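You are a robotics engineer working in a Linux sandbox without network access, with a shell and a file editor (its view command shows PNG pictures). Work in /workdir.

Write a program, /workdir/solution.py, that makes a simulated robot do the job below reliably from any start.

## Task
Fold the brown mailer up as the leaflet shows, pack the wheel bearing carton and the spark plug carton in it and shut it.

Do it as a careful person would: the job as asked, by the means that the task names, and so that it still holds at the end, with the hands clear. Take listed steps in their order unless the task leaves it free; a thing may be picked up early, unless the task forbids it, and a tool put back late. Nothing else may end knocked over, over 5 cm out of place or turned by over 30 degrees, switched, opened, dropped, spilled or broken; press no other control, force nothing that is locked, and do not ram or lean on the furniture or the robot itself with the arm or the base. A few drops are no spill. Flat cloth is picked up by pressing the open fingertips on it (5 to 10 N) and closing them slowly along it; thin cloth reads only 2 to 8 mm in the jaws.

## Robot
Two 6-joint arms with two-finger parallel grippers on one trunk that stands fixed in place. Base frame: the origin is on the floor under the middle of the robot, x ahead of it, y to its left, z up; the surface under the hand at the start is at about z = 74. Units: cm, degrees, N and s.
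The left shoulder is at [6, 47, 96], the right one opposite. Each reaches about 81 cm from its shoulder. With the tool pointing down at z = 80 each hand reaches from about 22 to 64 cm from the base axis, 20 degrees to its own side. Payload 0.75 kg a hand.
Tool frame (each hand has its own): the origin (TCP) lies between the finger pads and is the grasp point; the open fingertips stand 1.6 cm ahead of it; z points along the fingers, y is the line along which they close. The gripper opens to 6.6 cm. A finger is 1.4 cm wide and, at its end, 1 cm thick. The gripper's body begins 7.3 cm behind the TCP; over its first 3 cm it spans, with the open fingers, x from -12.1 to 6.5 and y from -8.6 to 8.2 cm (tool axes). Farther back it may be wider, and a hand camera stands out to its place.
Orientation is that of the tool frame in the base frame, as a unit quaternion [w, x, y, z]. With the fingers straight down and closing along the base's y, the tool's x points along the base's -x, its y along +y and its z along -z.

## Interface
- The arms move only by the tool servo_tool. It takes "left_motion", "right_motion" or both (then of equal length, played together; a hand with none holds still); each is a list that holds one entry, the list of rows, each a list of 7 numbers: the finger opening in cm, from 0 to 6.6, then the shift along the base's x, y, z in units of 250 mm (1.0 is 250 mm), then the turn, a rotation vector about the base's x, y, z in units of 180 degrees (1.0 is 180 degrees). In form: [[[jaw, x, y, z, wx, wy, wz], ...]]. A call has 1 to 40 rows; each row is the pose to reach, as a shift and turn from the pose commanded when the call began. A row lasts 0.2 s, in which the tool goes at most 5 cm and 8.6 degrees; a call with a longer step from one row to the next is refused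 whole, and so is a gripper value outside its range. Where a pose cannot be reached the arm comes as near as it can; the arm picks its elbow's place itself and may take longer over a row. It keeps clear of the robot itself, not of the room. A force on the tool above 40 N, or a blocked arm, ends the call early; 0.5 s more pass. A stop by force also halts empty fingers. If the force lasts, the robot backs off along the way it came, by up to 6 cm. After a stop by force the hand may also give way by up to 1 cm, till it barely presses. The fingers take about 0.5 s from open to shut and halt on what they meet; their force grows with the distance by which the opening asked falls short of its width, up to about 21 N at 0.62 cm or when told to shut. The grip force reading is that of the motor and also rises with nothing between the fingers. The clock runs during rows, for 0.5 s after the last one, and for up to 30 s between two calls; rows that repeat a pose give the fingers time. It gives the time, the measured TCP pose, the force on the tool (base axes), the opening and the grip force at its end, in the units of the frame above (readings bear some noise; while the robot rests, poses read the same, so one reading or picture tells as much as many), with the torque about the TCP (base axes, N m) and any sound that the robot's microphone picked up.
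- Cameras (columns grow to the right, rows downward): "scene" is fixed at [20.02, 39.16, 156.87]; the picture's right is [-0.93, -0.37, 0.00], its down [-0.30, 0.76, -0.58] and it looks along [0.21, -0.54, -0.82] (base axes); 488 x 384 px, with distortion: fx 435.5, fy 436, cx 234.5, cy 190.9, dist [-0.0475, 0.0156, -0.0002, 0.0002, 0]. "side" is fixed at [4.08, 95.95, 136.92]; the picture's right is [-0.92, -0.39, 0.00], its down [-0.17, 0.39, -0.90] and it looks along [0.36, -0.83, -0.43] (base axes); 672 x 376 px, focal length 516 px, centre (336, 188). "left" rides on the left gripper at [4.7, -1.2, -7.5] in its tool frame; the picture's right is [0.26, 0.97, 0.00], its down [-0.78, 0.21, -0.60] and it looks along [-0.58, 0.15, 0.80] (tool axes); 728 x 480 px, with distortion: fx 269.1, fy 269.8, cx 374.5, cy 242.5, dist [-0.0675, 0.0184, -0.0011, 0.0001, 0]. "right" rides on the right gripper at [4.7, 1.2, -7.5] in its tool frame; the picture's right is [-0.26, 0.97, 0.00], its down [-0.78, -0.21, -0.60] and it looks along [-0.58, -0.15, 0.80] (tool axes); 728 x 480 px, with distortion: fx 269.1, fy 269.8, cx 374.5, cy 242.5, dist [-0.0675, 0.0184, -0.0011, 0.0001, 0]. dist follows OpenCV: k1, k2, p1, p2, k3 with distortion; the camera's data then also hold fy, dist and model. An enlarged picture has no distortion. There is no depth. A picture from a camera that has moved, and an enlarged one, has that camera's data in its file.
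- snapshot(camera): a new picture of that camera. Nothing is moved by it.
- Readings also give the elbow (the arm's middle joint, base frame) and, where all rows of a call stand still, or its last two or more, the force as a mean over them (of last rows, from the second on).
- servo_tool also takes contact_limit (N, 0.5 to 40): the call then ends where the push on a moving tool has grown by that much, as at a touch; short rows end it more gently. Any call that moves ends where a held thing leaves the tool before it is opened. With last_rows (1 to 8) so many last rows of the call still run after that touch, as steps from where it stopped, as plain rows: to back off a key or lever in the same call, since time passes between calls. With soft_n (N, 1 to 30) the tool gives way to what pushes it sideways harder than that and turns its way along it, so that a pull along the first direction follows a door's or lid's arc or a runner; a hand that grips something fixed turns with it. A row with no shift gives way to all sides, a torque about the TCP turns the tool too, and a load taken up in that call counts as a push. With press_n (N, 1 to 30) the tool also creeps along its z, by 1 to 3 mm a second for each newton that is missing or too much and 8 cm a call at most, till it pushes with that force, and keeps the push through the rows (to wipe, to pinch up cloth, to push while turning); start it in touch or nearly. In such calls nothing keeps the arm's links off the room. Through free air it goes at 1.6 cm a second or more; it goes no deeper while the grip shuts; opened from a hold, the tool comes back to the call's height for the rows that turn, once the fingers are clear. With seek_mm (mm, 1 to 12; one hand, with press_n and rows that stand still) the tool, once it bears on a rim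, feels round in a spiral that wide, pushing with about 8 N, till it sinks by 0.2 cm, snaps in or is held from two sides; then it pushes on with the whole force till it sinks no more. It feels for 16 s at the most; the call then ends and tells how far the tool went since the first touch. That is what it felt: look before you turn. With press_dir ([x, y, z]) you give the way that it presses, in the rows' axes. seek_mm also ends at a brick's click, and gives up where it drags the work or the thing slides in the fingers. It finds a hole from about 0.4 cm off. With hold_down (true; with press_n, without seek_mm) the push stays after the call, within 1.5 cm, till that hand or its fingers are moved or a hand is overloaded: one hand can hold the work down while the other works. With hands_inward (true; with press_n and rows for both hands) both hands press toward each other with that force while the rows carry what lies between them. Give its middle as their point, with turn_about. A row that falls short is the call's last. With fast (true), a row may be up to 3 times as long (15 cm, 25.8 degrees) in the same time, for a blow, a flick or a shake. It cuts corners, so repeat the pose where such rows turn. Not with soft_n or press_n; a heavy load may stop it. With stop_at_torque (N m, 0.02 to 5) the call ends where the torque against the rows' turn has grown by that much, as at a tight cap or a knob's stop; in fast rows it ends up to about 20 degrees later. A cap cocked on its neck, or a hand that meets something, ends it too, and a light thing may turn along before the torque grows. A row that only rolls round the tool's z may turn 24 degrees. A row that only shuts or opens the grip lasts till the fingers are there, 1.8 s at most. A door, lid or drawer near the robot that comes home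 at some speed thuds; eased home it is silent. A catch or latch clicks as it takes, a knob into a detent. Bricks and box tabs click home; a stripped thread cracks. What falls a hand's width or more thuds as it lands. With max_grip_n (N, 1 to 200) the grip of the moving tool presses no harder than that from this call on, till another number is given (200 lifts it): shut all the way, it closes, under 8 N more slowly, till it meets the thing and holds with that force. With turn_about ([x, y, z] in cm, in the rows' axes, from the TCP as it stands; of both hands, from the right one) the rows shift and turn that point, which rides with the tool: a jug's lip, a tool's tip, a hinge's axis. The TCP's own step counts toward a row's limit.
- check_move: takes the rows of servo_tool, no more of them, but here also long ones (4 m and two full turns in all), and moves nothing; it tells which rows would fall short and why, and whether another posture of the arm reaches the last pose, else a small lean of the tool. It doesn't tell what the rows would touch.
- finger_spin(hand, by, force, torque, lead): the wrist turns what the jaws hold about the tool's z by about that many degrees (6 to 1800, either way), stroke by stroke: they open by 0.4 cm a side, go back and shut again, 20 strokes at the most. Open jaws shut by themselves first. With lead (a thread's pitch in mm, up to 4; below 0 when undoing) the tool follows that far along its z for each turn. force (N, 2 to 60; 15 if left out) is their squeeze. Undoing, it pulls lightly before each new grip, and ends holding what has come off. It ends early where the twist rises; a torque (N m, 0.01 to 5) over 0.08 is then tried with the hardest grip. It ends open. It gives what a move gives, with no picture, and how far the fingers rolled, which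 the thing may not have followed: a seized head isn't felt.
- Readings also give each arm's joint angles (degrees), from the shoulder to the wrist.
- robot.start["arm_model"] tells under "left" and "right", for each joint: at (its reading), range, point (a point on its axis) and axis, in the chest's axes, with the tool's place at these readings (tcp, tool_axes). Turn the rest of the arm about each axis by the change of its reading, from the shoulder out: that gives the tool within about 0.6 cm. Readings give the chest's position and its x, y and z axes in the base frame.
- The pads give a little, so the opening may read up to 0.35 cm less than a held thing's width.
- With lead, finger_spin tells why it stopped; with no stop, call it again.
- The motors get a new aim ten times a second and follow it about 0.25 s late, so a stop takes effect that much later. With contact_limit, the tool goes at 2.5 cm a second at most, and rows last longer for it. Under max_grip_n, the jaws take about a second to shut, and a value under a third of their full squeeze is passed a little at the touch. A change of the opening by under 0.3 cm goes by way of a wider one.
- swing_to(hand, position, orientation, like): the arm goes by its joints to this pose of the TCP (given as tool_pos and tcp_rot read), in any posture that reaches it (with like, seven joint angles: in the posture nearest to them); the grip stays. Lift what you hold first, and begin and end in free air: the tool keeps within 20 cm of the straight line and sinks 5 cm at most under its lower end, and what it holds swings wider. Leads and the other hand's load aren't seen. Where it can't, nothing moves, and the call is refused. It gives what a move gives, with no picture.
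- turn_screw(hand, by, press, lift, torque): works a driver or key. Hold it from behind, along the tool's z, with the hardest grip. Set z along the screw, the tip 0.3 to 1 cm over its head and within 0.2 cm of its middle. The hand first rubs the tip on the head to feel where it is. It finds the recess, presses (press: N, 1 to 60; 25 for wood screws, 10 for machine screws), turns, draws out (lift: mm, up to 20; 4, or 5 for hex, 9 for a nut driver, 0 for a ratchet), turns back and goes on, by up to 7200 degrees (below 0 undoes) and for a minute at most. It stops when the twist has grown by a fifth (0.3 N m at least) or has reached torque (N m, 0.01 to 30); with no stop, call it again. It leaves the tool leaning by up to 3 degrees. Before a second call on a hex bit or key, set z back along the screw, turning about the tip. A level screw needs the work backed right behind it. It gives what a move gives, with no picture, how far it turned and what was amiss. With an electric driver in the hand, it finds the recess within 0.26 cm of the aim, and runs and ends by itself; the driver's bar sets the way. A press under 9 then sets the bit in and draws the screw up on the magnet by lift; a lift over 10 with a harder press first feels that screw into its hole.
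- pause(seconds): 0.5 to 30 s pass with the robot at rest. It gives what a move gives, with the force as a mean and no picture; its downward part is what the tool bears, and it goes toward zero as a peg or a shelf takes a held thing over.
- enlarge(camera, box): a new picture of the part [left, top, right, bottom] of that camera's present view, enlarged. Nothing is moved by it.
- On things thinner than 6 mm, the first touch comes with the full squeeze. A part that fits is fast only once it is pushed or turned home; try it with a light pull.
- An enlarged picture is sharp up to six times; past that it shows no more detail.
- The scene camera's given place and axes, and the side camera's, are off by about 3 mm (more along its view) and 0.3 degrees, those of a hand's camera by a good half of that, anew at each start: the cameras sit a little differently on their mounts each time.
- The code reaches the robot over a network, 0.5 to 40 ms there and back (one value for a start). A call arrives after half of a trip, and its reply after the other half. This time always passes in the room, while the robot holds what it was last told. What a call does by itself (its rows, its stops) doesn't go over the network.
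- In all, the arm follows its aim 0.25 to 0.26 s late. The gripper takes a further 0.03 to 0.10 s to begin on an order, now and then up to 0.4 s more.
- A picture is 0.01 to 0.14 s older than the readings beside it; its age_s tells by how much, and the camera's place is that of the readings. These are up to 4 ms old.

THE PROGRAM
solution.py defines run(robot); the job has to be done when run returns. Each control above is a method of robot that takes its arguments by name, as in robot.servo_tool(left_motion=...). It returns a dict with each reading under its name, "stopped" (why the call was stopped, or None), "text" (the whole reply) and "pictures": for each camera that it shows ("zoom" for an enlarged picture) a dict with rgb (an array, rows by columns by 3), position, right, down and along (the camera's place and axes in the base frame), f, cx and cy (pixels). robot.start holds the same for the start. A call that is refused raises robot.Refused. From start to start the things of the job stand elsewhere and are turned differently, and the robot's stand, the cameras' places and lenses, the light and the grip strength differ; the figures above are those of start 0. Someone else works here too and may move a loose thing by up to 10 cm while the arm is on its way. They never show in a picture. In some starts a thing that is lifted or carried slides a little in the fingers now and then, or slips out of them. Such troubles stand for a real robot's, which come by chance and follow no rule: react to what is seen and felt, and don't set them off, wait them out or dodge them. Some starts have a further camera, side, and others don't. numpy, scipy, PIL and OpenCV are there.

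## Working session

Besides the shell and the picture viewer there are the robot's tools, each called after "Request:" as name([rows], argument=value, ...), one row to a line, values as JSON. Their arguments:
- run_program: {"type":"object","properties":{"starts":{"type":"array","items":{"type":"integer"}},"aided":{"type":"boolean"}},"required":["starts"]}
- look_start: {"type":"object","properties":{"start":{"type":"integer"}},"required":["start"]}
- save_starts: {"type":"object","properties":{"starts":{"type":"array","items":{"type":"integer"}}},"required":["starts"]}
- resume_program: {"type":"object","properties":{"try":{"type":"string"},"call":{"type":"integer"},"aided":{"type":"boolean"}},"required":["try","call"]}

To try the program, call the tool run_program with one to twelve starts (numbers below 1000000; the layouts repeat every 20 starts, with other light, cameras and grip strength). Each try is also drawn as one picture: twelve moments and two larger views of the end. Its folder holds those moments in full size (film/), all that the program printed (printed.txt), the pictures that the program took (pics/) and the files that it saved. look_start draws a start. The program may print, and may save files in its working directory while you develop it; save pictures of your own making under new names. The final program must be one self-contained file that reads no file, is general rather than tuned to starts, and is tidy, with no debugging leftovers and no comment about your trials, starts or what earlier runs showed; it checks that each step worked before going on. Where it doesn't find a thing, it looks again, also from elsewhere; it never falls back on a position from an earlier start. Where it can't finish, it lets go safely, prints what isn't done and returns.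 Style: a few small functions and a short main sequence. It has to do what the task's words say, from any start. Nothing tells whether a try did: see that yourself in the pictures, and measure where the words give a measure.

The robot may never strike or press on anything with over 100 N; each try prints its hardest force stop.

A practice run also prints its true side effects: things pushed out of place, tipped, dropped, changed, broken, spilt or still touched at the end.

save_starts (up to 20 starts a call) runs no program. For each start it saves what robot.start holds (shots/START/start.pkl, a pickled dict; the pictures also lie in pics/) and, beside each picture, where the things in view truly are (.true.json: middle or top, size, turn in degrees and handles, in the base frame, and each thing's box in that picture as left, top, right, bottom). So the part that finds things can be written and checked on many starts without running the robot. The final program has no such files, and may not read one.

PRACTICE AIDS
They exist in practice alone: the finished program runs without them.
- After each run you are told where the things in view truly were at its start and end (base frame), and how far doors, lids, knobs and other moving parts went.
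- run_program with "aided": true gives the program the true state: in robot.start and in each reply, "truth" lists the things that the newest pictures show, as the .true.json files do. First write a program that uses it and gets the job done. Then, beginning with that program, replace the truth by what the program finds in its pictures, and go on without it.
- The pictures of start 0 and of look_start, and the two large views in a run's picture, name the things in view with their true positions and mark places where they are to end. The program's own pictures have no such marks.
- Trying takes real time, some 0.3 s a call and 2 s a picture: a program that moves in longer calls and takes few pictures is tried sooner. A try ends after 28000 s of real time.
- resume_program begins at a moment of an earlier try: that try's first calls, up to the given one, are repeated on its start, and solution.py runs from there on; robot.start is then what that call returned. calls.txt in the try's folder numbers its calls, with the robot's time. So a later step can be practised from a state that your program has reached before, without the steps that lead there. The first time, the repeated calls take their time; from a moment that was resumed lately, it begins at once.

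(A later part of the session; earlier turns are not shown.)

```bash
cd /workdir; cat src/a_geometry.py src/b_vision.py
```

```text
"""Fold the brown mailer, pack the two cartons in it and shut it.

Lengths are in cm and angles in degrees. A pose is (point, axes[, jaw opening]) of the middle between the fingertips.
Mailer coordinates: u to its right, v toward the lid, z up, from the middle of its base. A side s is -1 (left) or 1.
Card springs back, so each crease is bent past its final angle and held there for a while.
"""
import re
from collections import namedtuple
from contextlib import suppress
from functools import partial
from itertools import product

import cv2
import numpy as np
from scipy.spatial.transform import Rotation

A = np.array
UP = A([0, 0, 1.0])
TABLE = 74.0                       # height of the table's top
TIP = 1.6                          # from the TCP to the fingertips
THICK = 0.16                       # of the card
SIDE = {'left': 1, 'right': -1}    # sign of y on each arm's side
HAND = {-1: 'left', 1: 'right'}    # the hand, and the mailer's panels, of side s


class Failed(Exception):
    """A step that could not be done."""


# Geometry

def norm(v):
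    return np.linalg.norm(v, axis=-1)


def unit(v):
    return A(v, float) / norm(v)


def cs(angle):
    return np.cos(np.radians(angle)), np.sin(np.radians(angle))


def wrap(angle, period=360):
    return (angle + period / 2) % period - period / 2


def rot(vector):
    """Rotation matrix of a rotation vector."""
    return cv2.Rodrigues(np.radians(A(vector, float)))[0]


def rotvec(R):
    return Rotation.from_matrix(R).as_rotvec(degrees=True)


def rx(angle):
    return rot([angle, 0, 0])


def ry(angle):
    return rot([0, angle, 0])


def rz(angle):
    return rot([0, 0, angle])


def frame(z, x):
    """Tool axes with the fingers along z and the camera side toward x."""
    z = unit(z)
    x = unit(A(x, float) - z * np.dot(x, z))
    return np.c_[x, np.cross(z, x), z]


def hom(p, R):
    """Homogeneous transform."""
    T = np.eye(4)
    T[:3, :3], T[:3, 3] = R, p
    return T


def apply(T, points):
    return A(points, float) @ T[:3, :3].T + T[:3, 3]


# The arms' build

FLANGE = A([[0, 0, 1.0], [0, 1, 0], [-1, 0, 0]])


def shoulder(hand):
    return A([6, 47.0 * SIDE[hand], 96])


def chain(hand, q):
    """Shoulder, elbow, wrist, joint axes and tool axes at joint angles q."""
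    s = SIDE[hand]
    R1 = rz(-s * q[0])
    R3 = R1 @ ry(q[1] + q[2] - 90)
    R4 = R3 @ rx(-s * q[3])
    R = R4 @ ry(q[4]) @ rx(-s * q[5]) @ FLANGE
    elbow = shoulder(hand) + R1 @ ry(q[1]) @ [6, 0, 30]
    axes = A([-s * UP, R1[:, 1], R1[:, 1], -s * R3[:, 0], R4[:, 1], -s * R[:, 2]])
    return shoulder(hand), elbow, elbow + 30 * R3[:, 0], axes, R


def forward(hand, q):
    """The pose at joint angles q."""
    _, _, wrist, _, R = chain(hand, q)
    return wrist + (20 + TIP) * R[:, 2], R


def stretch(hand, p, R):
    """Vector from the shoulder to the wrist."""
    return p - (20 + TIP) * R[:, 2] - shoulder(hand)


def inverse(hand, p, R):
    """The joint angles of a pose."""
    s, d, upper = SIDE[hand], stretch(hand, p, R), np.hypot(6, 30)
    span, heading = norm(d), np.degrees(np.arctan2(d[1], d[0]))
    cosines = [(span ** 2 + 36) / (2 * upper * span), (span ** 2 - upper ** 2 - 900) / (60 * upper)]
    lift, bend = np.degrees(np.arccos(np.clip(cosines, -1, 1)))
    q1, q2 = 78.69 - np.degrees(np.arcsin(d[2] / span)) - lift, bend + 11.31
    M = (rz(heading) @ ry(q1 + q2 - 90)).T @ R @ FLANGE.T
    wrist = [-s * np.arctan2(M[1, 0], -M[2, 0]), np.arccos(np.clip(M[0, 0], -1, 1)), -s * np.arctan2(M[0, 1], M[0, 2])]
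    return np.r_[-s * heading, q1, q2, np.degrees(wrist)]


def strain(hand, p, R, jaw=0):
    """Near zero for a pose that the arm reaches with ease, and with the gripper clear of the robot's stand."""
    q, corners = inverse(hand, p, R), A([corner for box in hand_boxes(jaw) for corner in product(*box)]) @ R.T + p
    excess = [norm(stretch(hand, p, R)) - 57.5, (abs(q[5]) - 140) / 10, (abs(q[3]) - 100) / 10, (q[4] - 115) / 3,
              (25 - q[4]) / 5, 3 * np.minimum(20 - corners[:, 0], 84.5 - corners[:, 2]).max()]
    return np.maximum(excess, 0).sum() + abs(q[5]) / 500


def natural(hand, p, lean=0):
    """Tool axes with an unrolled wrist and the fingers leaning away from the shoulder."""
    out = unit((p - shoulder(hand)) * [1, 1, 0])
    return rot(np.cross(out, UP) * lean) @ frame(-UP, -out)


def hand_boxes(jaw):
    """The gripper as boxes in tool axes: camera, body, fingers."""
    boxes = [((2.3, 6.5), (-2.6, 2.6), (-11.5, -8.7)), ((-2.3, 2.3), (-8, 8), (-11.3, -8.8)),
             ((-12.1, -7), (-2.3, 2.3), (-15, -10.8)), ((-7, 2.3), (-3, 3), (-15, -12)), ((-4, 4), (-4, 4), (-25, -12))]
    finger = (-1.5, 0, .7, 1), (-3.2, -1.5, 1.3, 1.6), (-5, -3.2, 2, 2.4), (-8.8, -5, 2.8, 2.8)
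    for s, (z0, z1, x, y) in product((-1, 1), finger):
        boxes.append(((-x, x), sorted((s * jaw / 2, s * (jaw / 2 + y))), (z0, z1)))
    return A(boxes)


# The mailer's build

def mirrored(*half):
    return [*half, *((-u, v) for u, v in half[::-1])]


def blank_panels():
    """For each panel: its parent, a point of its crease, the crease's axis and its outline in the flat blank."""
    panels = {
        'base': (None, (0, 0), (1, 0), mirrored((8.58, -4.6), (8.58, 4.6))),
        'front': ('base', (0, -4.6), (-1, 0),
                  mirrored((.01, -9.4), (.6, -9.6), (.95, -10), (1.08, -10.45), (8.34, -10.45), (8.34, -4.6))),
        'back': ('base', (0, 4.6), (1, 0), mirrored((8.34, 4.6), (8.34, 10.5))),
        'lid': ('back', (0, 10.5), (1, 0), mirrored((7.77, 10.5), (7.77, 19.45))),
        'tuck': ('lid', (0, 19.45), (1, 0),
                 mirrored((7.36, 19.45), (7.36, 22.6), (7.18, 23.5), (6.7, 24.2), (6, 24.65), (5.2, 24.8)))}
    ear = [(8.34, 4.8), (12.05, 4.8), (12.47, 5.2), (12.47, 8.75), (10, 10.22), (8.34, 10.3)]
    for s, side in HAND.items():
        for name, parent, u, outline in (
                ('outer', 'base', 8.58, [(8.58, -4.65), (14.47, -4.65), (14.47, 4.65), (8.58, 4.65)]),
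                ('top', side + ' outer', 14.47, [(14.47, -4.38), (14.96, -4.36), (14.96, 4.36), (14.47, 4.38)]),
                ('inner', side + ' top', 14.96, [(14.96, -4.36), (20.62, -4.08), (20.62, 4.08), (14.96, 4.36)]),
                ('front ear', 'front', 8.34, [(u, -v) for u, v in ear[::-1]]),
                ('back ear', 'back', 8.34, ear),
                ('wing', 'lid', 7.77, [(7.77, 10.7), (8.6, 10.85), (9.5, 11.2), (10.3, 11.7), (11.2, 12.4), (12, 13.3),
                                       (12.82, 14.45), (12.82, 17.15), (7.77, 18.95)])):
            panels[f'{side} {name}'] = (parent, (s * u, 0), (0, -s), [(s * a, b) for a, b in outline][::s])
    return panels


PANELS = blank_panels()
CREASES = list(PANELS)[1:]
EARS = {(s, f): f'{HAND[s]} {wall} ear' for s in HAND for f, wall in ((-1, 'front'), (1, 'back'))}


def place(state):
    """Each panel's transform from blank to base coordinates; state holds x, y, yaw and the creases' angles."""
    T = {'base': hom([state['x'], state['y'], TABLE + THICK / 2], rz(state['yaw']))}
    for name in CREASES:
        parent, at, axis, _ = PANELS[name]
        R, at = rot(A([*axis, 0]) * state.get(name, 0)), A([*at, 0])
        T[name] = T[parent] @ hom(at - R @ at, R)
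    return T


def edge_points(name, spacing):
    """Points along a panel's outline, each with the outline's direction."""
    corners = A([(u, v, 0) for u, v in PANELS[name][3]])
    return [(a + (b - a) * t, unit(b - a)) for a, b in zip(corners, np.roll(corners, -1, 0))
            for t in np.linspace(0, 1, int(norm(b - a) / spacing) + 1, endpoint=False)]


EDGE_PANEL, EDGE, ALONG = map(A, zip(*[(i, *e) for i, name in enumerate(PANELS) for e in edge_points(name, .5)]))
RIM_PANEL, RIM, _ = map(A, zip(*[(i, *e) for i, name in enumerate(PANELS) for e in edge_points(name, 3)]))


def in_room(state, points, panel=EDGE_PANEL):
    """Blank points, each on its panel, in base coordinates."""
    T = A(list(place(state).values()))[panel]
    return np.einsum('nij,nj->ni', T[:, :3, :3], points) + T[:, :3, 3]


def outlines(state):
    return in_room(state, RIM, RIM_PANEL)


# Seeing

Carton = namedtuple('Carton', 'middle yaw size score', defaults=[0])
CARTON_AREA = (19, 72), (-46, 13)


def reading(reply, hand):
    """A hand's pose as its motors read it."""
    w, x, y, z = reply[hand + '_tcp_rot']
    R = Rotation.from_quat([x, y, z, w]).as_matrix()
    return A(reply[hand + '_tool_pos']) + TIP * R[:, 2], R


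def sample(image, xy):
    """Interpolated values at pixel positions, NaN outside the picture."""
    flat = np.nan_to_num(xy).reshape(len(xy), -1, 2).astype('f')
    values = cv2.remap(image, flat[..., 0], flat[..., 1], cv2.INTER_LINEAR, borderValue=(np.nan,) * 3)
    return values.reshape(xy.shape[:-1] + image.shape[2:])


def cardness(rgb):
    """How brown a colour is."""
    return (rgb[..., 0] - .6 * rgb[..., 1] - .4 * rgb[..., 2]) / (rgb.sum(-1) + 25)


def new_calibration():
    """Per arm its joints' errors, per camera its mounting error; the cameras' colours are added later."""
    keys = [*SIDE, *(camera + ' mount' for camera in ('scene', 'side', *SIDE))]
    return {key: np.zeros(6) for key in keys}


class View:
    """One picture with the robot's posture at that moment."""

    def __init__(self, camera, picture, reply, cal):
        self.camera, self.picture = camera, picture
        self.joints = {hand: inverse(hand, *reading(reply, hand)) for hand in SIDE}
        self.jaws = {hand: reply[hand + '_opening'] for hand in SIDE}
        self.mount = hom(picture['position'], np.c_[picture['right'], picture['down'], picture['along']])
        if camera in SIDE:
            self.mount = np.linalg.inv(hom(*reading(reply, camera))) @ self.mount
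        self.rgb = cv2.GaussianBlur(picture['rgb'].astype('f'), (0, 0), .7)
        self.update(cal)

    def pose(self, cal):
        """The camera's transform under a calibration."""
        error = cal[self.camera + ' mount']
        T = self.mount @ hom(error[:3], rot(error[3:]))
        return hom(*forward(self.camera, self.joints[self.camera] + cal[self.camera])) @ T if self.camera in SIDE else T

    def update(self, cal):
        """Work out the camera's place, the robot's pixels and how much each pixel looks like card (0 to 1)."""
        self.T, colour = self.pose(cal), cardness(self.rgb)
        self.robot = self.robot_mask(cal)
        table = np.median(colour)
        table, card = cal.get(self.camera + ' colours', (table, table + .085))
        share = (colour - table) / (card - table)
        self.card = np.clip(np.minimum(share, 2.8 - share), 0, 1).astype('f')
        self.evidence = cv2.resize((2 * self.card - 1) * (1 - self.robot), None, fx=.25, fy=.25, interpolation=cv2.INTER_AREA)

    def project(self, points, T=None):
        """The pixels of points in the room."""
        T, c = self.T if T is None else T, self.picture
        d = (points - T[:3, 3]) @ T[:3, :3]
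        x, y = (d[..., i] / np.maximum(d[..., 2], .5) for i in (0, 1))
        k1, k2, p1, p2, _ = c.get('dist', np.zeros(5))
        r = np.minimum(x * x + y * y, 4)
        g = 1 + k1 * r + k2 * r * r
        x, y = x * g + 2 * p1 * x * y + p2 * (r + 2 * x * x), y * g + p1 * (r + 2 * y * y) + 2 * p2 * x * y
        return np.clip(np.stack([x * c['f'] + c['cx'], y * c.get('fy', c['f']) + c['cy']], -1), -1e4, 1e4)

    def rays(self, pixels):
        """The pixels' directions in the room."""
        c = self.picture
        K = A([[c['f'], 0, c['cx']], [0, c.get('fy', c['f']), c['cy']], [0, 0, 1]], float)
        xy = cv2.undistortPoints(A(pixels, float).reshape(-1, 1, 2), K, A(c.get('dist', np.zeros(5)), float))[:, 0]
        return np.c_[xy, np.ones(len(xy))] @ self.T[:3, :3].T

    def robot_mask(self, cal):
        """The pixels that the robot's stand, arms and hands may cover."""
        height, width = self.rgb.shape[:2]
        grid = np.stack(np.meshgrid(np.arange(3, width, 6), np.arange(3, height, 6)), -1)
        rays, solids = self.rays(grid), [(np.eye(4), A([((-20, 19), (-60, 60), (80, 84))]))]
        for hand, q in self.joints.items():
            base, elbow, wrist, axes, _ = chain(hand, q + cal[hand])
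            own = int(hand == self.camera)
            boxes = hand_boxes(self.jaws[hand])[own:] + A([-1, 1]) * (.15 if own else .7)
            solids.append((hom(*forward(hand, q + cal[hand])), boxes))
            for a, b in ((base - 13 * UP, base), (base, elbow), (elbow, wrist)):
                solids.append((hom(a, frame(b - a, axes[1])), A([((-5, 5), (-6, 6), (-4, norm(b - a) + 4))])))
        hit = np.zeros(len(rays), bool)
        for T, boxes in solids:
            origin, slopes = (self.T[:3, 3] - T[:3, 3]) @ T[:3, :3], 1 / (rays @ T[:3, :3] + 1e-9)
            for box in boxes:
                a, b = (box[:, 0] - origin) * slopes, (box[:, 1] - origin) * slopes
                hit |= np.maximum(np.minimum(a, b).max(1), 0) < np.maximum(a, b).min(1)
        mask = cv2.dilate(hit.reshape(grid.shape[:2]).astype('f'), np.ones((2, 2)))
        return cv2.resize(mask, (width, height))

    def render(self, room, T=None, scale=1):
        """The mailer's silhouette, given its outlines in the room."""
        T = self.T if T is None else T
        mask = np.zeros(np.round(A(self.rgb.shape[:2]) * scale).astype(int), np.uint8)
        ahead = (room - T[:3, 3]) @ T[:3, 2] > 1
        pixels = np.round(((self.project(room[ahead], T) + .5) * scale - .5) * 8).astype(np.int32)
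        cuts = np.searchsorted(RIM_PANEL[ahead], range(len(PANELS) + 1))
        for start, end in zip(cuts, cuts[1:]):
            if end > start + 2:
                cv2.fillPoly(mask, [pixels[start:end]], 1, shift=3)
        return mask

    def contour(self, state, T):
        """The edge points that lie on the silhouette: panel, blank point, pixel and outward normal."""
        inner = EDGE + ALONG * .1
        room = in_room(state, inner)
        middle, ahead, beside, above = (self.project(in_room(state, inner + d), T) for d in
                                        (0, ALONG * .05, np.cross(ALONG, UP) * .05, UP * .05))
        normal = (ahead - middle)[:, ::-1] * [1, -1]
        normal *= (np.sign(((beside - middle) * normal).sum(1)) / (norm(normal) + 1e-9))[:, None]
        points = inner + np.sign(((above - middle) * normal).sum(1))[:, None] * UP * THICK / 2
        pixels = self.project(in_room(state, points), T)
        outside = pixels[:, None] + normal[:, None] * A([2, 4, 6])[:, None]
        silhouette = self.render(outlines(state), T, 2).astype('f')
        covered = sample(silhouette, outside * 2 + .5).max(1) + sample(self.robot, outside).max(1)
        keep = (covered == 0) & ((room - T[:3, 3]) @ T[:3, 2] > 3)
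        return EDGE_PANEL[keep], points[keep], pixels[keep], normal[keep]

    def match(self, state, T, reach):
        """The contour's points, each moved to the strongest card edge within reach (pixels)."""
        panel, points, pixels, normal = self.contour(state, T)
        if not len(panel):
            return panel, points, pixels, normal
        steps, k = np.arange(-reach - 3, reach + 4), np.arange(len(panel))
        line = pixels[:, None] + normal[:, None] * steps[:, None]
        card = sample(self.card, line)
        drop = (card[:, 1:-5] + card[:, 2:-4] - card[:, 4:-2] - card[:, 5:-1]) / 2
        drop = np.nan_to_num(drop * (sample(self.robot, line)[:, 6:] == 0))
        best = np.argmax(drop * (1 - .4 * (steps[3:-3] / reach) ** 2), 1)
        i = np.clip(best, 1, 2 * reach - 1)
        bend = np.minimum(drop[k, i - 1] - 2 * drop[k, i] + drop[k, i + 1], -1e-6)
        shift = i - reach + np.clip((drop[k, i - 1] - drop[k, i + 1]) / 2 / bend, -1, 1)
        keep = (drop[k, best] > .25) & (best == i)
        return panel[keep], points[keep], (pixels + normal * shift[:, None])[keep], normal[keep]

    def pixel_size(self, point):
        return norm(point - self.T[:3, 3]) / self.picture['f']


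def fit(views, known, spread, reaches):
    """Adjust the entries of known (mailer state and calibration) that spread names, so that the silhouettes fit.

    Returns the adjusted entries and the share of the expected contour that was found."""
    sigma = np.concatenate([np.atleast_1d(s) for s in spread.values()])
    cuts = np.cumsum([np.size(s) for s in spread.values()])[:-1]

    def varied(x):
        parts = np.split(x * sigma, cuts)
        return {**known, **{key: known[key] + d.reshape(np.shape(known[key])) for key, d in zip(spread, parts)}}

    def misses(x, found):
        now = varied(x)
        panel, points, pixels, normal = map(np.concatenate, zip(*found))
        rooms = np.split(in_room(now, points, panel), np.cumsum([len(f[0]) for f in found])[:-1])
        return ((np.concatenate([v.project(r, v.pose(now)) for v, r in zip(views, rooms)]) - pixels) * normal).sum(1)

    x = np.zeros(len(sigma))
    for reach in reaches:
        now = varied(x)
        found = [v.match(now, v.pose(now), reach) for v in views]
        miss = misses(x, found)
        slope = np.stack([(misses(x + d * 1e-3, found) - miss) * 1e3 for d in np.eye(len(x))], 1)
        step = 0 * x
        for widen in np.linspace(3, 1, 10):
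            scale = max(reach / 6, 1) * widen
            weight = .1 / (scale ** 2 + (miss + slope @ step) ** 2)
            step = -np.linalg.solve(slope.T * weight @ slope + np.eye(len(x)), slope.T @ (weight * miss) + x)
        x = x + step
    now = varied(x)
    expected = sum(len(v.contour(now, v.pose(now))[0]) for v in views)
    return now, (abs(misses(x, found)) < 2).sum() / (expected + 20)


def search(views, start, expected, changed, creases):
    """Shift start and bend these creases until the silhouettes cover most card and least table."""
    middle = A([start['x'], start['y'], TABLE + 4])
    areas = [(4 * view.pixel_size(middle)) ** 2 for view in views]

    def score(state):
        room, change = outlines(state), {key: abs(state[key] - expected[key]) for key in state}
        doubt = min(3 * np.hypot(change['x'], change['y']) + change['yaw'] / 2, 20)
        doubt += sum(min(change[name] / 12, 4) if name in changed else min(change[name] / 3, 10) for name in CREASES)
        return sum(area * np.vdot(view.render(room, scale=.25), view.evidence) for view, area in zip(views, areas)) - doubt

    def shifted(x, y, turn):
        return {**state, 'x': state['x'] + x, 'y': state['y'] + y, 'yaw': state['yaw'] + 4 * turn}

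    def angles(name):
        grid = range(0 if PANELS[name][0] == 'base' else -24, 145, 12)
        return [state[name], expected[name], *(angle for angle in grid if name in changed or abs(angle - expected[name]) > 15)]

    state = start
    for steps in ((8, 4, 4, 2, 2, 1), (1, 1, .5)):
        for step in steps:
            moves = [move for move in product((0, -step, step), repeat=3) if np.count_nonzero(move) <= 1 + (step > 2)]
            state = max((shifted(*move) for move in moves), key=score)
        for name in (name for name in CREASES if name in creases):
            pair = [name] + [child for child in CREASES if PANELS[child][0] == name and 'outer' in name and child in changed]
            state = max(({**state, **dict(zip(pair, values))} for values in product(*map(angles, pair))), key=score)
        creases = [name for name in creases if state[name] != start[name]]
    return state


def measure(views, expected, cal, changed):
    """The mailer's state and the share of its contour that was found; bolder guesses are tried while that is low."""
    def refine(state, reaches=(12, 6, 3)):
        spread = {name: 8 if name in changed or state[name] != expected[name] else 2 + 2 * (name == 'back') for name in CREASES}
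        spread.update({view.camera + ' mount': np.repeat((.06, .2) if view.camera in SIDE else (.03, .04), 3) for view in views})
        known, agreement = fit(views, {**cal, **state}, {**spread, 'x': .7, 'y': .7, 'yaw': 3}, reaches)
        return {key: float(known[key]) for key in state}, agreement

    best = refine(search(views, expected, expected, changed, changed))
    for guess in (lambda: refine(expected, (20, 12, 6, 3)), lambda: refine(search(views, best[0], expected, changed, CREASES)),
                  lambda: refine(search(views, expected, expected, CREASES, CREASES))):
        if best[1] < .92:
            best = max(best, guess(), key=lambda result: result[1] + .02 * (result is best))
    return best


def ear_stands_out(view, state, name):
    """An ear before other card has no silhouette, so this goes by the brightness along its free edge."""
    free = (EDGE_PANEL == [*PANELS].index(name)) & (abs(EDGE[:, :2]) > [8.8, 5.2]).all(1)

    def contrast(angle):
        T = place({**state, name: angle})[name]
        at, ahead = (view.project(apply(T, EDGE[free] + d * ALONG[free])) for d in (0, .05))
        normal = (ahead - at)[:, ::-1] * [1, -1] / norm(ahead - at)[:, None]
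        shade = np.log(sample(view.rgb, at[:, None] + normal[:, None] * np.arange(-2, 3)[:, None]).sum(-1) + 30)
        return np.nan_to_num(np.minimum(np.ptp(shade, axis=1) / .2, 1), nan=.5).mean()

    return max(map(contrast, range(-10, 66, 3))) > max(map(contrast, range(77, 108, 3))) + .35


def table_grid(xs, ys, height=0):
    """Points over a part of the table, half a centimetre apart."""
    x, y = np.meshgrid(np.arange(*xs, .5), np.arange(*ys, .5))
    return np.stack([x, y, np.full(x.shape, TABLE + height)], -1)


def find_blank(views):
    """Search the table for the flat blank; returns its state and the share of it that was seen."""
    ground, votes = table_grid((0, 85), (-50, 50)), 0
    for view in views:
        evidence = np.maximum(2 * view.card - 1, view.robot - 1)
        votes = votes + np.nan_to_num(sample(evidence, view.project(ground))) * ((ground - view.T[:3, 3]) @ view.T[:3, 2] > 1)
    votes, best = np.clip(votes, -1, 1).astype('f'), (-1e9,)
    for yaw in range(-180, 180, 3):
        corners, shape = in_room({'x': 27, 'y': 27, 'yaw': yaw}, EDGE)[:, :2] * 2, np.zeros((109, 109), 'f')
        for i in range(len(PANELS)):
            cv2.fillPoly(shape, [np.round(corners[EDGE_PANEL == i]).astype(np.int32)], 1)
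        score = cv2.filter2D(votes, -1, shape, borderType=cv2.BORDER_CONSTANT) / shape.sum()
        best = max(best, (score.max(), *ground.reshape(-1, 3)[score.argmax(), :2], yaw))
    return dict(dict.fromkeys(CREASES, 0.0), x=best[1], y=best[2], yaw=float(best[3])), best[0]


def learn_colours(views, state, cal):
    """Note for each camera how table and card look in it."""
    for camera in {view.camera for view in views}:
        table, card = [], []
        for view in (v for v in views if v.camera == camera):
            mask, colour, free = view.render(outlines(state)), cardness(view.rgb), view.robot == 0
            table.append(colour[free & (cv2.dilate(mask, np.ones((25, 25))) > cv2.dilate(mask, np.ones((7, 7))))])
            card.append(colour[free & (cv2.erode(mask, np.ones((5, 5))) > 0)])
        table, card = np.concatenate(table), np.concatenate(card)
        if min(len(table), len(card)) > 200 and np.median(card) > np.median(table) + .04:
            cal[camera + ' colours'] = (np.median(table), np.median(card))
    for view in views:
        view.update(cal)


def calibrate(views, state, cal):
    """Fit the joints' and cameras' errors to pictures of the flat blank; returns the state and how well all agree."""
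    spread = {'x': 2, 'y': 2, 'yaw': 4}
    for camera in sorted({view.camera for view in views}):
        spread[camera + ' mount'] = np.full(6, .15 if camera in SIDE else .3)
        if camera in SIDE:
            spread[camera] = A([.6, .5, .5, 1.8, 1.8, 2.5])
    for reaches in ((40, 30, 20, 12), (12, 6, 4, 3)):
        known, agreement = fit(views, {**cal, **state}, spread, reaches)
        state = {key: known[key] for key in state}
        cal.update({key: known[key] for key in new_calibration()})
        for view in views:
            view.update(cal)
        learn_colours(views, state, cal)
    return state, agreement


def blueness(rgb):
    return np.clip((rgb[..., 2] - rgb[..., 0]) / (rgb.sum(-1) + 25) / .08 - 1, 0, 1)


def redness(rgb):
    red, green, blue = np.moveaxis(rgb, -1, 0)
    return np.clip((red - green - np.maximum(green - blue, 0)) / (rgb.sum(-1) + 25) / .08 - .6, 0, 1)


CARTONS = {'wheel bearing carton': ((4.3, 4.3, 1.6), blueness), 'spark plug carton': ((8.8, 2.2, 2.0), redness)}


def carton_marks(view, tint, ground):
    """How much each pixel stands out from the table at these points, by a carton's colour or by being pale."""
    pale = np.where(view.robot > 0, np.nan, np.log(view.rgb.min(-1) + 15))
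    around = sample(pale, view.project(ground))
    table = np.nanmedian(around) if np.isfinite(around).any() else np.inf
    return np.minimum(2 * tint(view.rgb) + np.maximum((pale - table) / .15 - .8, 0), 1)


def carton_score(views, marks, size, poses):
    """For each pose (x, y, yaw) of a carton: how well the marked pixels fill its outline, and its top's edges show."""
    half, height = A(size[:2]) / 2, size[2]
    rim, out = map(A, zip(*[((side + t * side[::-1]) * half, side) for side in A([(-1, 0), (1, 0), (0, -1), (0, 1)])
                            for t in np.linspace(-.85, .85, int(half @ abs(side[::-1])) + 3)]))
    points = np.concatenate([np.c_[rim + d * out, np.full(len(rim), TABLE + z)] for z in (height, 0) for d in (-.2, .2)])
    (x, y, _), (c, s) = points.T, cs(poses[:, 2:])
    room, scores = np.stack(np.broadcast_arrays(poses[:, :1] + c * x - s * y, poses[:, 1:2] + s * x + c * y, points[:, 2]), -1), []
    for view, mark in zip(views, marks):
        pixels = view.project(room)
        inner, outer, *_ = np.split(np.log(sample(view.rgb, pixels) + 15), 4, 1)
        top, beside_top, foot, beside_foot = np.split(sample(mark, pixels), 4, 1)
        each = np.minimum(norm(inner - outer), .4) + (top + foot - np.minimum(beside_top, beside_foot)) / 2
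        scores.append(np.nan_to_num(each, nan=.5).mean(1))
    return np.average(scores, 0, [min(.06 / view.pixel_size(room[0, 0]), 1) ** .5 for view in views])


def fit_carton(views, name, spot):
    """The place near spot where a carton fits the pictures best."""
    (size, tint), ground, pose = CARTONS[name], table_grid(*CARTON_AREA), spot * [1, 1, 0]
    marks = [carton_marks(view, tint, ground[norm(ground[..., :2] - pose[:2]) < 9]) for view in views]
    for shift, turn, n in ((3.5, 90, 15), (3, 15, 13), (.5, 8, 7), (.15, 3, 7)):
        poses = pose + A(list(product(*(np.linspace(-d, d, n) for d in (shift, shift, turn)))))
        scores = carton_score(views, marks, size, poses)
        pose = poses[scores.argmax()]
    return Carton(A([*pose[:2], TABLE]), pose[2], size, scores.max())


def spot_carton(views, name):
    """The place where a carton's colour shows most, or None."""
    size, tint = CARTONS[name]
    ground, votes = table_grid(*CARTON_AREA, size[2]), 0
    for view in views:
        pixels = view.project(ground)
        votes = votes + np.nan_to_num(np.maximum(sample(tint(view.rgb), pixels) - .15, -.15) * (1 - sample(view.robot, pixels)))
    votes = cv2.GaussianBlur(votes, (0, 0), 2.2)
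    return ground.reshape(-1, 3)[votes.argmax()] if votes.max() > .15 else None


def pale_spots(view):
    """The places of the three most striking small pale things on the table."""
    ground = table_grid(*CARTON_AREA, 1.8)
    votes = np.nan_to_num(sample(carton_marks(view, blueness, table_grid((22, 60), (-40, -15))), view.project(ground)))
    votes = cv2.GaussianBlur(votes, (0, 0), 3) - cv2.GaussianBlur(votes, (0, 0), 9)
    for _ in range(3):
        spot = ground.reshape(-1, 3)[votes.argmax()]
        votes[norm(ground - spot) < 6] = 0
        yield spot


def find_cartons(views):
    """The cartons that are seen: by their colour or, where glare washes that out, by their shape in the last view."""
    cartons = {name: fit_carton(views, name, spot) for name in CARTONS if (spot := spot_carton(views, name)) is not None}
    for spot in pale_spots(views[-1]) if len(cartons) < len(CARTONS) else ():
        fits = {name: fit_carton(views[-1:], name, spot) for name in CARTONS}
        name = max(fits, key=lambda key: fits[key].score)
        if fits[name].score > .95 and all(norm(other.middle - fits[name].middle) > 3 for other in cartons.values()):
            cartons.setdefault(name, fits[name])
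    return cartons
```

```bash
cd /workdir; cat src/c_motion.py src/d_things.py src/f_main.py
```

```text
# Moving

def subdivide(paths, step, turn):
    """Paths of (point, axes, jaw), cut alike into rows no longer than step and turn."""
    rows = [[] for _ in paths]
    for legs in zip(*(zip(path, path[1:]) for path in paths)):
        moves = [(b[0] - a[0], rotvec(b[1] @ a[1].T)) for a, b in legs]
        n = int(max(max(norm(shift) / step, norm(spin) / turn) for shift, spin in moves)) + 1
        for row, (a, b), (shift, spin) in zip(rows, legs, moves):
            row += [(a[0] + t * shift, rot(t * spin) @ a[1], b[2]) for t in np.arange(1, n + 1) / n]
    return rows


def bulge(R, direction=UP):
    """How far the shut fingertips stand out from their middle in a direction."""
    return .6 * abs(direction @ R[:, 0]) + .9 * abs(direction @ R[:, 1])


class Arm:
    """One arm. It makes up for its joints' errors, sag and friction, so that the fingertips go where they are told."""

    def __init__(self, cell, hand):
        self.cell, self.hand, self.slack, self.height = cell, hand, np.zeros(6), 0
        self.aside, self.load = A([35, 21 * SIDE[hand], TABLE + 22]), None
        self.command, self.jaw = reading(cell.reply, hand), np.clip(cell.reply[hand + '_opening'], 0, 6.6)
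        self.read(1)
        self.reset()

    def reset(self):
        """Plan on from where the arm is."""
        self.goal, self.aim = self.pose(), self.joints

    def pose(self):
        """Where the fingertips truly are."""
        p, R = forward(self.hand, self.joints + self.cell.cal[self.hand])
        return p + self.height * UP, R

    def friction(self, q):
        """Per joint, how far friction and weight keep it from its command."""
        out = norm((chain(self.hand, q)[2] - shoulder(self.hand))[:2])
        return A([.2, .34 + .019 * out, .42, .18, .3, .22]), A([0, .06 + .0305 * out, .27, 0, 0, 0])

    def command_for(self, q, slack):
        """The pose to command for joint angles q; slack (-1 to 1) is the way each joint last moved."""
        play, sag = self.friction(q)
        return forward(self.hand, q + play * slack - sag)

    def read(self, trust):
        """Take in the last reply; the motors' torques tell where the command lies."""
        reply, hand = self.cell.reply, self.hand
        self.joints, self.opening = inverse(hand, *reading(reply, hand)), reply[hand + '_opening']
        base, elbow, wrist, axes, _ = chain(hand, self.joints)
        levers = (wrist - A([base, base, elbow, wrist, wrist, wrist])) / 100
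        torque = ((np.cross(levers, reply[hand + '_force']) + reply[hand + '_torque']) * axes).sum(1)
        slack = self.slack.copy()
        slack[[1, 2, 4]] = (A([.8, .1, 0]) - torque[[1, 2, 4]]) / [2 * self.friction(self.joints)[0][1], 1.3, .29]
        (p, R), (p0, R0) = self.command_for(self.joints, slack), self.command
        self.command = p0 + trust * (p - p0), rot(trust * rotvec(R @ R0.T)) @ R0

    def complete(self, poses, length):
        """The path from the present goal on; what a pose leaves out stays as it is."""
        path = [(*self.goal, self.jaw)]
        for pose in poses:
            pose = pose if isinstance(pose, tuple) else (pose,)
            path.append(tuple(old if new is None else new for old, new in zip(path[-1], (*pose, None, None))))
        return path + path[-1:] * (length + 1 - len(path))

    def commands(self, plan, fine):
        """The commands that lead along a plan; a fine move first takes up the joints' friction."""
        commands = []
        for p, R, jaw in plan:
            q = inverse(self.hand, p - self.height * UP, R) - self.cell.cal[self.hand]
            slack = np.clip(self.slack + (q - self.aim) / .05, -1, 1)
            if fine and not commands:
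                commands.append((*self.command_for(self.aim, .85 * slack + .15 * self.slack), jaw))
            commands.append((*self.command_for(q, slack), jaw))
            self.slack, self.aim = slack, q
        return commands

    def row(self, p, R, jaw):
        """A commanded pose as a row of servo_tool."""
        p0, R0 = self.command
        shift = p - p0 - TIP * (R - R0)[:, 2]
        return [float(np.clip(jaw, 0, 6.6)), *(shift / 25).tolist(), *(rotvec(R @ R0.T) / 180).tolist()]

    def go(self, *poses, **options):
        self.cell.move({self: poses}, **options)

    def work(self, *poses, step=.5, **options):
        """Move slowly, in touch with something."""
        self.go(*poses, step=step, touching=True, **options)

    def grip(self, jaw):
        self.work((None, None, jaw), (None, None, jaw))

    def reach(self, *pose, step=1):
        """Go to a pose close by, and correct until the fingertips are there."""
        self.go(pose, step=step)
        for _ in range(3):
            if norm(self.goal[0] - self.pose()[0]) > .1:
                self.go(self.goal)

    def travel(self, p, R, jaw, over=0):
        """Go to a pose through free air, at least over cm above the table, turning the way the joints turn."""
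        (start, R0), floor = self.goal, TABLE + over
        start, end = (np.r_[point[:2], max(point[2], floor)] for point in (start, p))
        q0, q1 = inverse(self.hand, start, R0), inverse(self.hand, end, R)
        parts = np.linspace(0, 1, int(abs(q1 - q0).max() / 25) + 2)[1:]
        way = [(start + t * (end - start), forward(self.hand, q0 + t * (q1 - q0))[1], jaw) for t in parts]
        self.go(start, *way, (p, R), step=3.5, turn=8)

    def touch(self, p, depth):
        """From 3 cm above, press on a point of the table or the card."""
        for height in (1.6, .7):
            self.go(p + height * UP, step=.7)
        self.work(p - depth * UP, step=.4)

    def withdraw(self, length, jaw=3):
        """Open, and back off along the fingers."""
        p, R = self.goal
        self.go((p, R, jaw), (p, R, jaw), p - length * R[:, 2])

    def turn_aside(self, R, jaw):
        """Take on other axes at the waiting place, where the hand has room to turn."""
        if norm(self.goal[0] - self.aside) > .1:
            self.travel(self.aside, self.goal[1], self.jaw, 10)
        if norm(rotvec(R @ self.goal[1].T)) > 1:
            self.travel(self.aside, R, jaw)

    def watch(self):
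        """Wait at the side, with the camera on the mailer."""
        self.turn_aside(rx(-24 * SIDE[self.hand]) @ frame(-UP, [0, SIDE[self.hand], 0]), 6.6)


class Cell:
    """The robot's arms and cameras."""

    def __init__(self, robot):
        self.robot, self.reply, self.cal, self.clicks = robot, robot.start, new_calibration(), 0
        self.fixed = {name: picture for name, picture in robot.start['pictures'].items() if name not in SIDE}
        self.left, self.right = Arm(self, 'left'), Arm(self, 'right')
        self.arm = {-1: self.left, 1: self.right}

    def call(self, control, **arguments):
        """Use one of the robot's controls, keep its readings and count the clicks heard."""
        try:
            self.reply = {**self.reply, **getattr(self.robot, control)(**arguments)}
        except self.robot.Refused as refusal:
            raise Failed(f'{control} was refused: {refusal}') from refusal
        self.clicks += any(line.startswith('heard') and 'click' in line for line in self.reply['text'].splitlines())
        return self.reply

    def move(self, paths, step=2, turn=6.5, touching=False, **options):
        """Play the arms' paths together. Card that slips between touching fingers does not end the move."""
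        length = max(map(len, paths.values()))
        plans = subdivide([arm.complete(poses, length) for arm, poses in paths.items()], step, turn)
        pending = [arm.commands(plan, step < 1) for arm, plan in zip(paths, plans)]
        while pending[0]:
            pending = subdivide([[(*arm.command, arm.jaw), *rest] for arm, rest in zip(paths, pending)], 4.7, 8.4)
            motions = {arm.hand + '_motion': [[arm.row(*pose) for pose in rest[:40]]] for arm, rest in zip(paths, pending)}
            reply = self.call('servo_tool', **motions, **options)
            slip = touching and re.search(r'row (\d+).*held thing left', reply['stopped'] or '')
            done = int(slip[1]) if slip else 40
            lost = bool(reply['stopped']) or 'short by' in reply['text']
            for arm, rest, plan in zip(paths, pending, plans):
                arm.command, arm.jaw, arm.goal = rest[:done][-1][:2], rest[:done][-1][2], plan[-1][:2]
                arm.slack = arm.slack * (not lost)
                arm.read(1 if lost else 0 if touching else .5)
                if reply['stopped'] and not slip:
                    arm.reset()
                elif lost or not touching:
                    arm.aim = arm.joints
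            if reply['stopped'] and not slip:
                raise Failed(reply['stopped'])
            pending = [rest[done:] for rest in pending]

    def wait(self, seconds):
        self.call('pause', seconds=seconds)

    def view(self, camera, point=None, radius=25):
        """A new picture; that of a fixed camera is enlarged round a point, if one is given."""
        if camera in SIDE or point is None:
            return View(camera, self.call('snapshot', camera=camera)['pictures'][camera], self.reply, self.cal)
        whole = View(camera, self.fixed[camera], self.reply, self.cal)
        size = A(whole.rgb.shape[1::-1])
        half = size / 2 * min(1, 2 * radius / whole.pixel_size(point) / size[1])
        middle = np.clip(whole.project(point), half, size - half)
        box = np.r_[middle - half, middle + half].astype(int).tolist()
        return View(camera, self.call('enlarge', camera=camera, box=box)['pictures']['zoom'], self.reply, self.cal)

    def views(self, point=None, radius=25, hands=SIDE):
        return [self.view(camera, point, radius) for camera in (*self.fixed, *hands)]


# The things

HOME, HEADING = A([35.2, 0, TABLE]), -90    # where both hands reach all of the flat blank


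class Mailer:
    """Where the mailer is, how far its creases are bent, and the side of the hand that holds it (0: none)."""

    def __init__(self, cell):
        self.cell, self.state, self.holder, self.clicks_before = cell, {}, 0, {}

    def __getitem__(self, key):
        return self.state[key]

    def way(self, *direction):
        """A direction in mailer coordinates, in the room."""
        return rz(self['yaw']) @ unit(direction)

    def at(self, u, v, z=0):
        """A point in mailer coordinates, in the room."""
        return A([self['x'], self['y'], TABLE]) + rz(self['yaw']) @ [u, v, z]

    def panel(self, name, **angles):
        """A panel's transform, with some creases at other angles."""
        return place({**self.state, **angles})[name]

    def holds(self, point):
        return point is not None and (abs((point - self.at(0, 0)) @ rz(self['yaw'])) < [8.5, 5.5, 3]).all()

    def look(self, changes=()):
        """Measure the state anew, given what is expected to have changed; returns how far the mailer had moved."""
        self.state.update(changes)
        hands, flat = [hand for s, hand in HAND.items() if s != self.holder], self['back'] < 30
        before = A([self.at(-9, 0), self.at(9, 0)])
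        self.measure(self.cell.views(self.at(0, 3.5, 0 if flat else 7), 27 if flat else 21, hands), changes)
        return norm(A([self.at(-9, 0), self.at(9, 0)]) - before).max()

    def look_around(self):
        """Measure the whole state anew, from several places if need be; both hands must be free."""
        views = []
        for shift in ([0, 0, 0], [9, 0, 2], [-7, 0, 2]):
            for arm in self.cell.arm.values():
                arm.go(arm.aside + shift, step=3)
            views += self.cell.views()
            with suppress(Failed):
                return self.measure(views, CREASES)
            if self['back'] < 30:
                self.state.update({key: value for key, value in find_blank(views)[0].items() if key not in CREASES})
        self.measure(views, CREASES)

    def measure(self, views, changed):
        state, agreement = measure(views, self.state, self.cell.cal, changed)
        if agreement < .55:
            raise Failed('the mailer is not seen well enough')
        self.state = state

    def require(self, name, low, high=180):
        if not low <= self[name] <= high:
            raise Failed(f'the {name} crease stands at {self[name]:.0f} degrees')


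# The job

def put_back(arm):
    """Return a held carton to where it was picked up."""
    _, p, R = arm.load
    arm.travel(A([31, -28, TABLE + 8]), arm.goal[1], 0, 9)
    arm.travel(p + 3 * UP, R, 0, 5)
    set_down(arm, p, 2)


def stand_clear(arm, height):
    """Open the fingers, rise to a height above the table and go to the side."""
    if norm(arm.goal[0] - arm.aside) > .1:
        arm.withdraw(6, min(arm.opening + 2.5, 6.6))
        arm.go(np.maximum(arm.goal[0], [-np.inf, -np.inf, TABLE + height]), max_grip_n=200)
    arm.watch()


def let_go(cell, box):
    """Free both hands and look at what there is."""
    for arm in cell.arm.values():
        if arm.load and arm.opening > 1.5:
            with suppress(Failed):
                put_back(arm)
        for _ in range(3):
            with suppress(Failed):
                stand_clear(arm, 22 if box.state.get('back', 0) > 30 else 10)
                break
    box.holder, cell.right.load = 0, None
    if box.state:
        with suppress(Failed):
            box.look_around()


def describe(step, *arguments):
    return ' '.join([step.__name__.replace('_', ' '), *map(str, arguments)])


STEPS = [(survey,), *((set_aside, name) for name in CARTONS), (align, .8),
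         (raise_front,), (raise_back,), *((fold_ear, s, f) for s in (1, -1) for f in (1, -1)),
         (raise_side, -1), (roll_side, -1), (raise_side, 1), (roll_side, 1),
         *((pack, name) for name in CARTONS),
         (fold_tuck, -1), (fold_wing, -1), (fold_wing, 1), (shut,)]


def run(robot):
    cell = Cell(robot)
    box = Mailer(cell)
    for number, (step, *arguments) in enumerate(STEPS):
        for _ in range(6):
            try:
                step(cell, box, *arguments)
                break
            except Failed as trouble:
                print(f'{describe(step, *arguments)}: {trouble}')
                let_go(cell, box)
        else:
            print('Not done:', ', '.join(describe(*rest) for rest in STEPS[number:]))
            return
    print('The mailer is packed and shut.')
```

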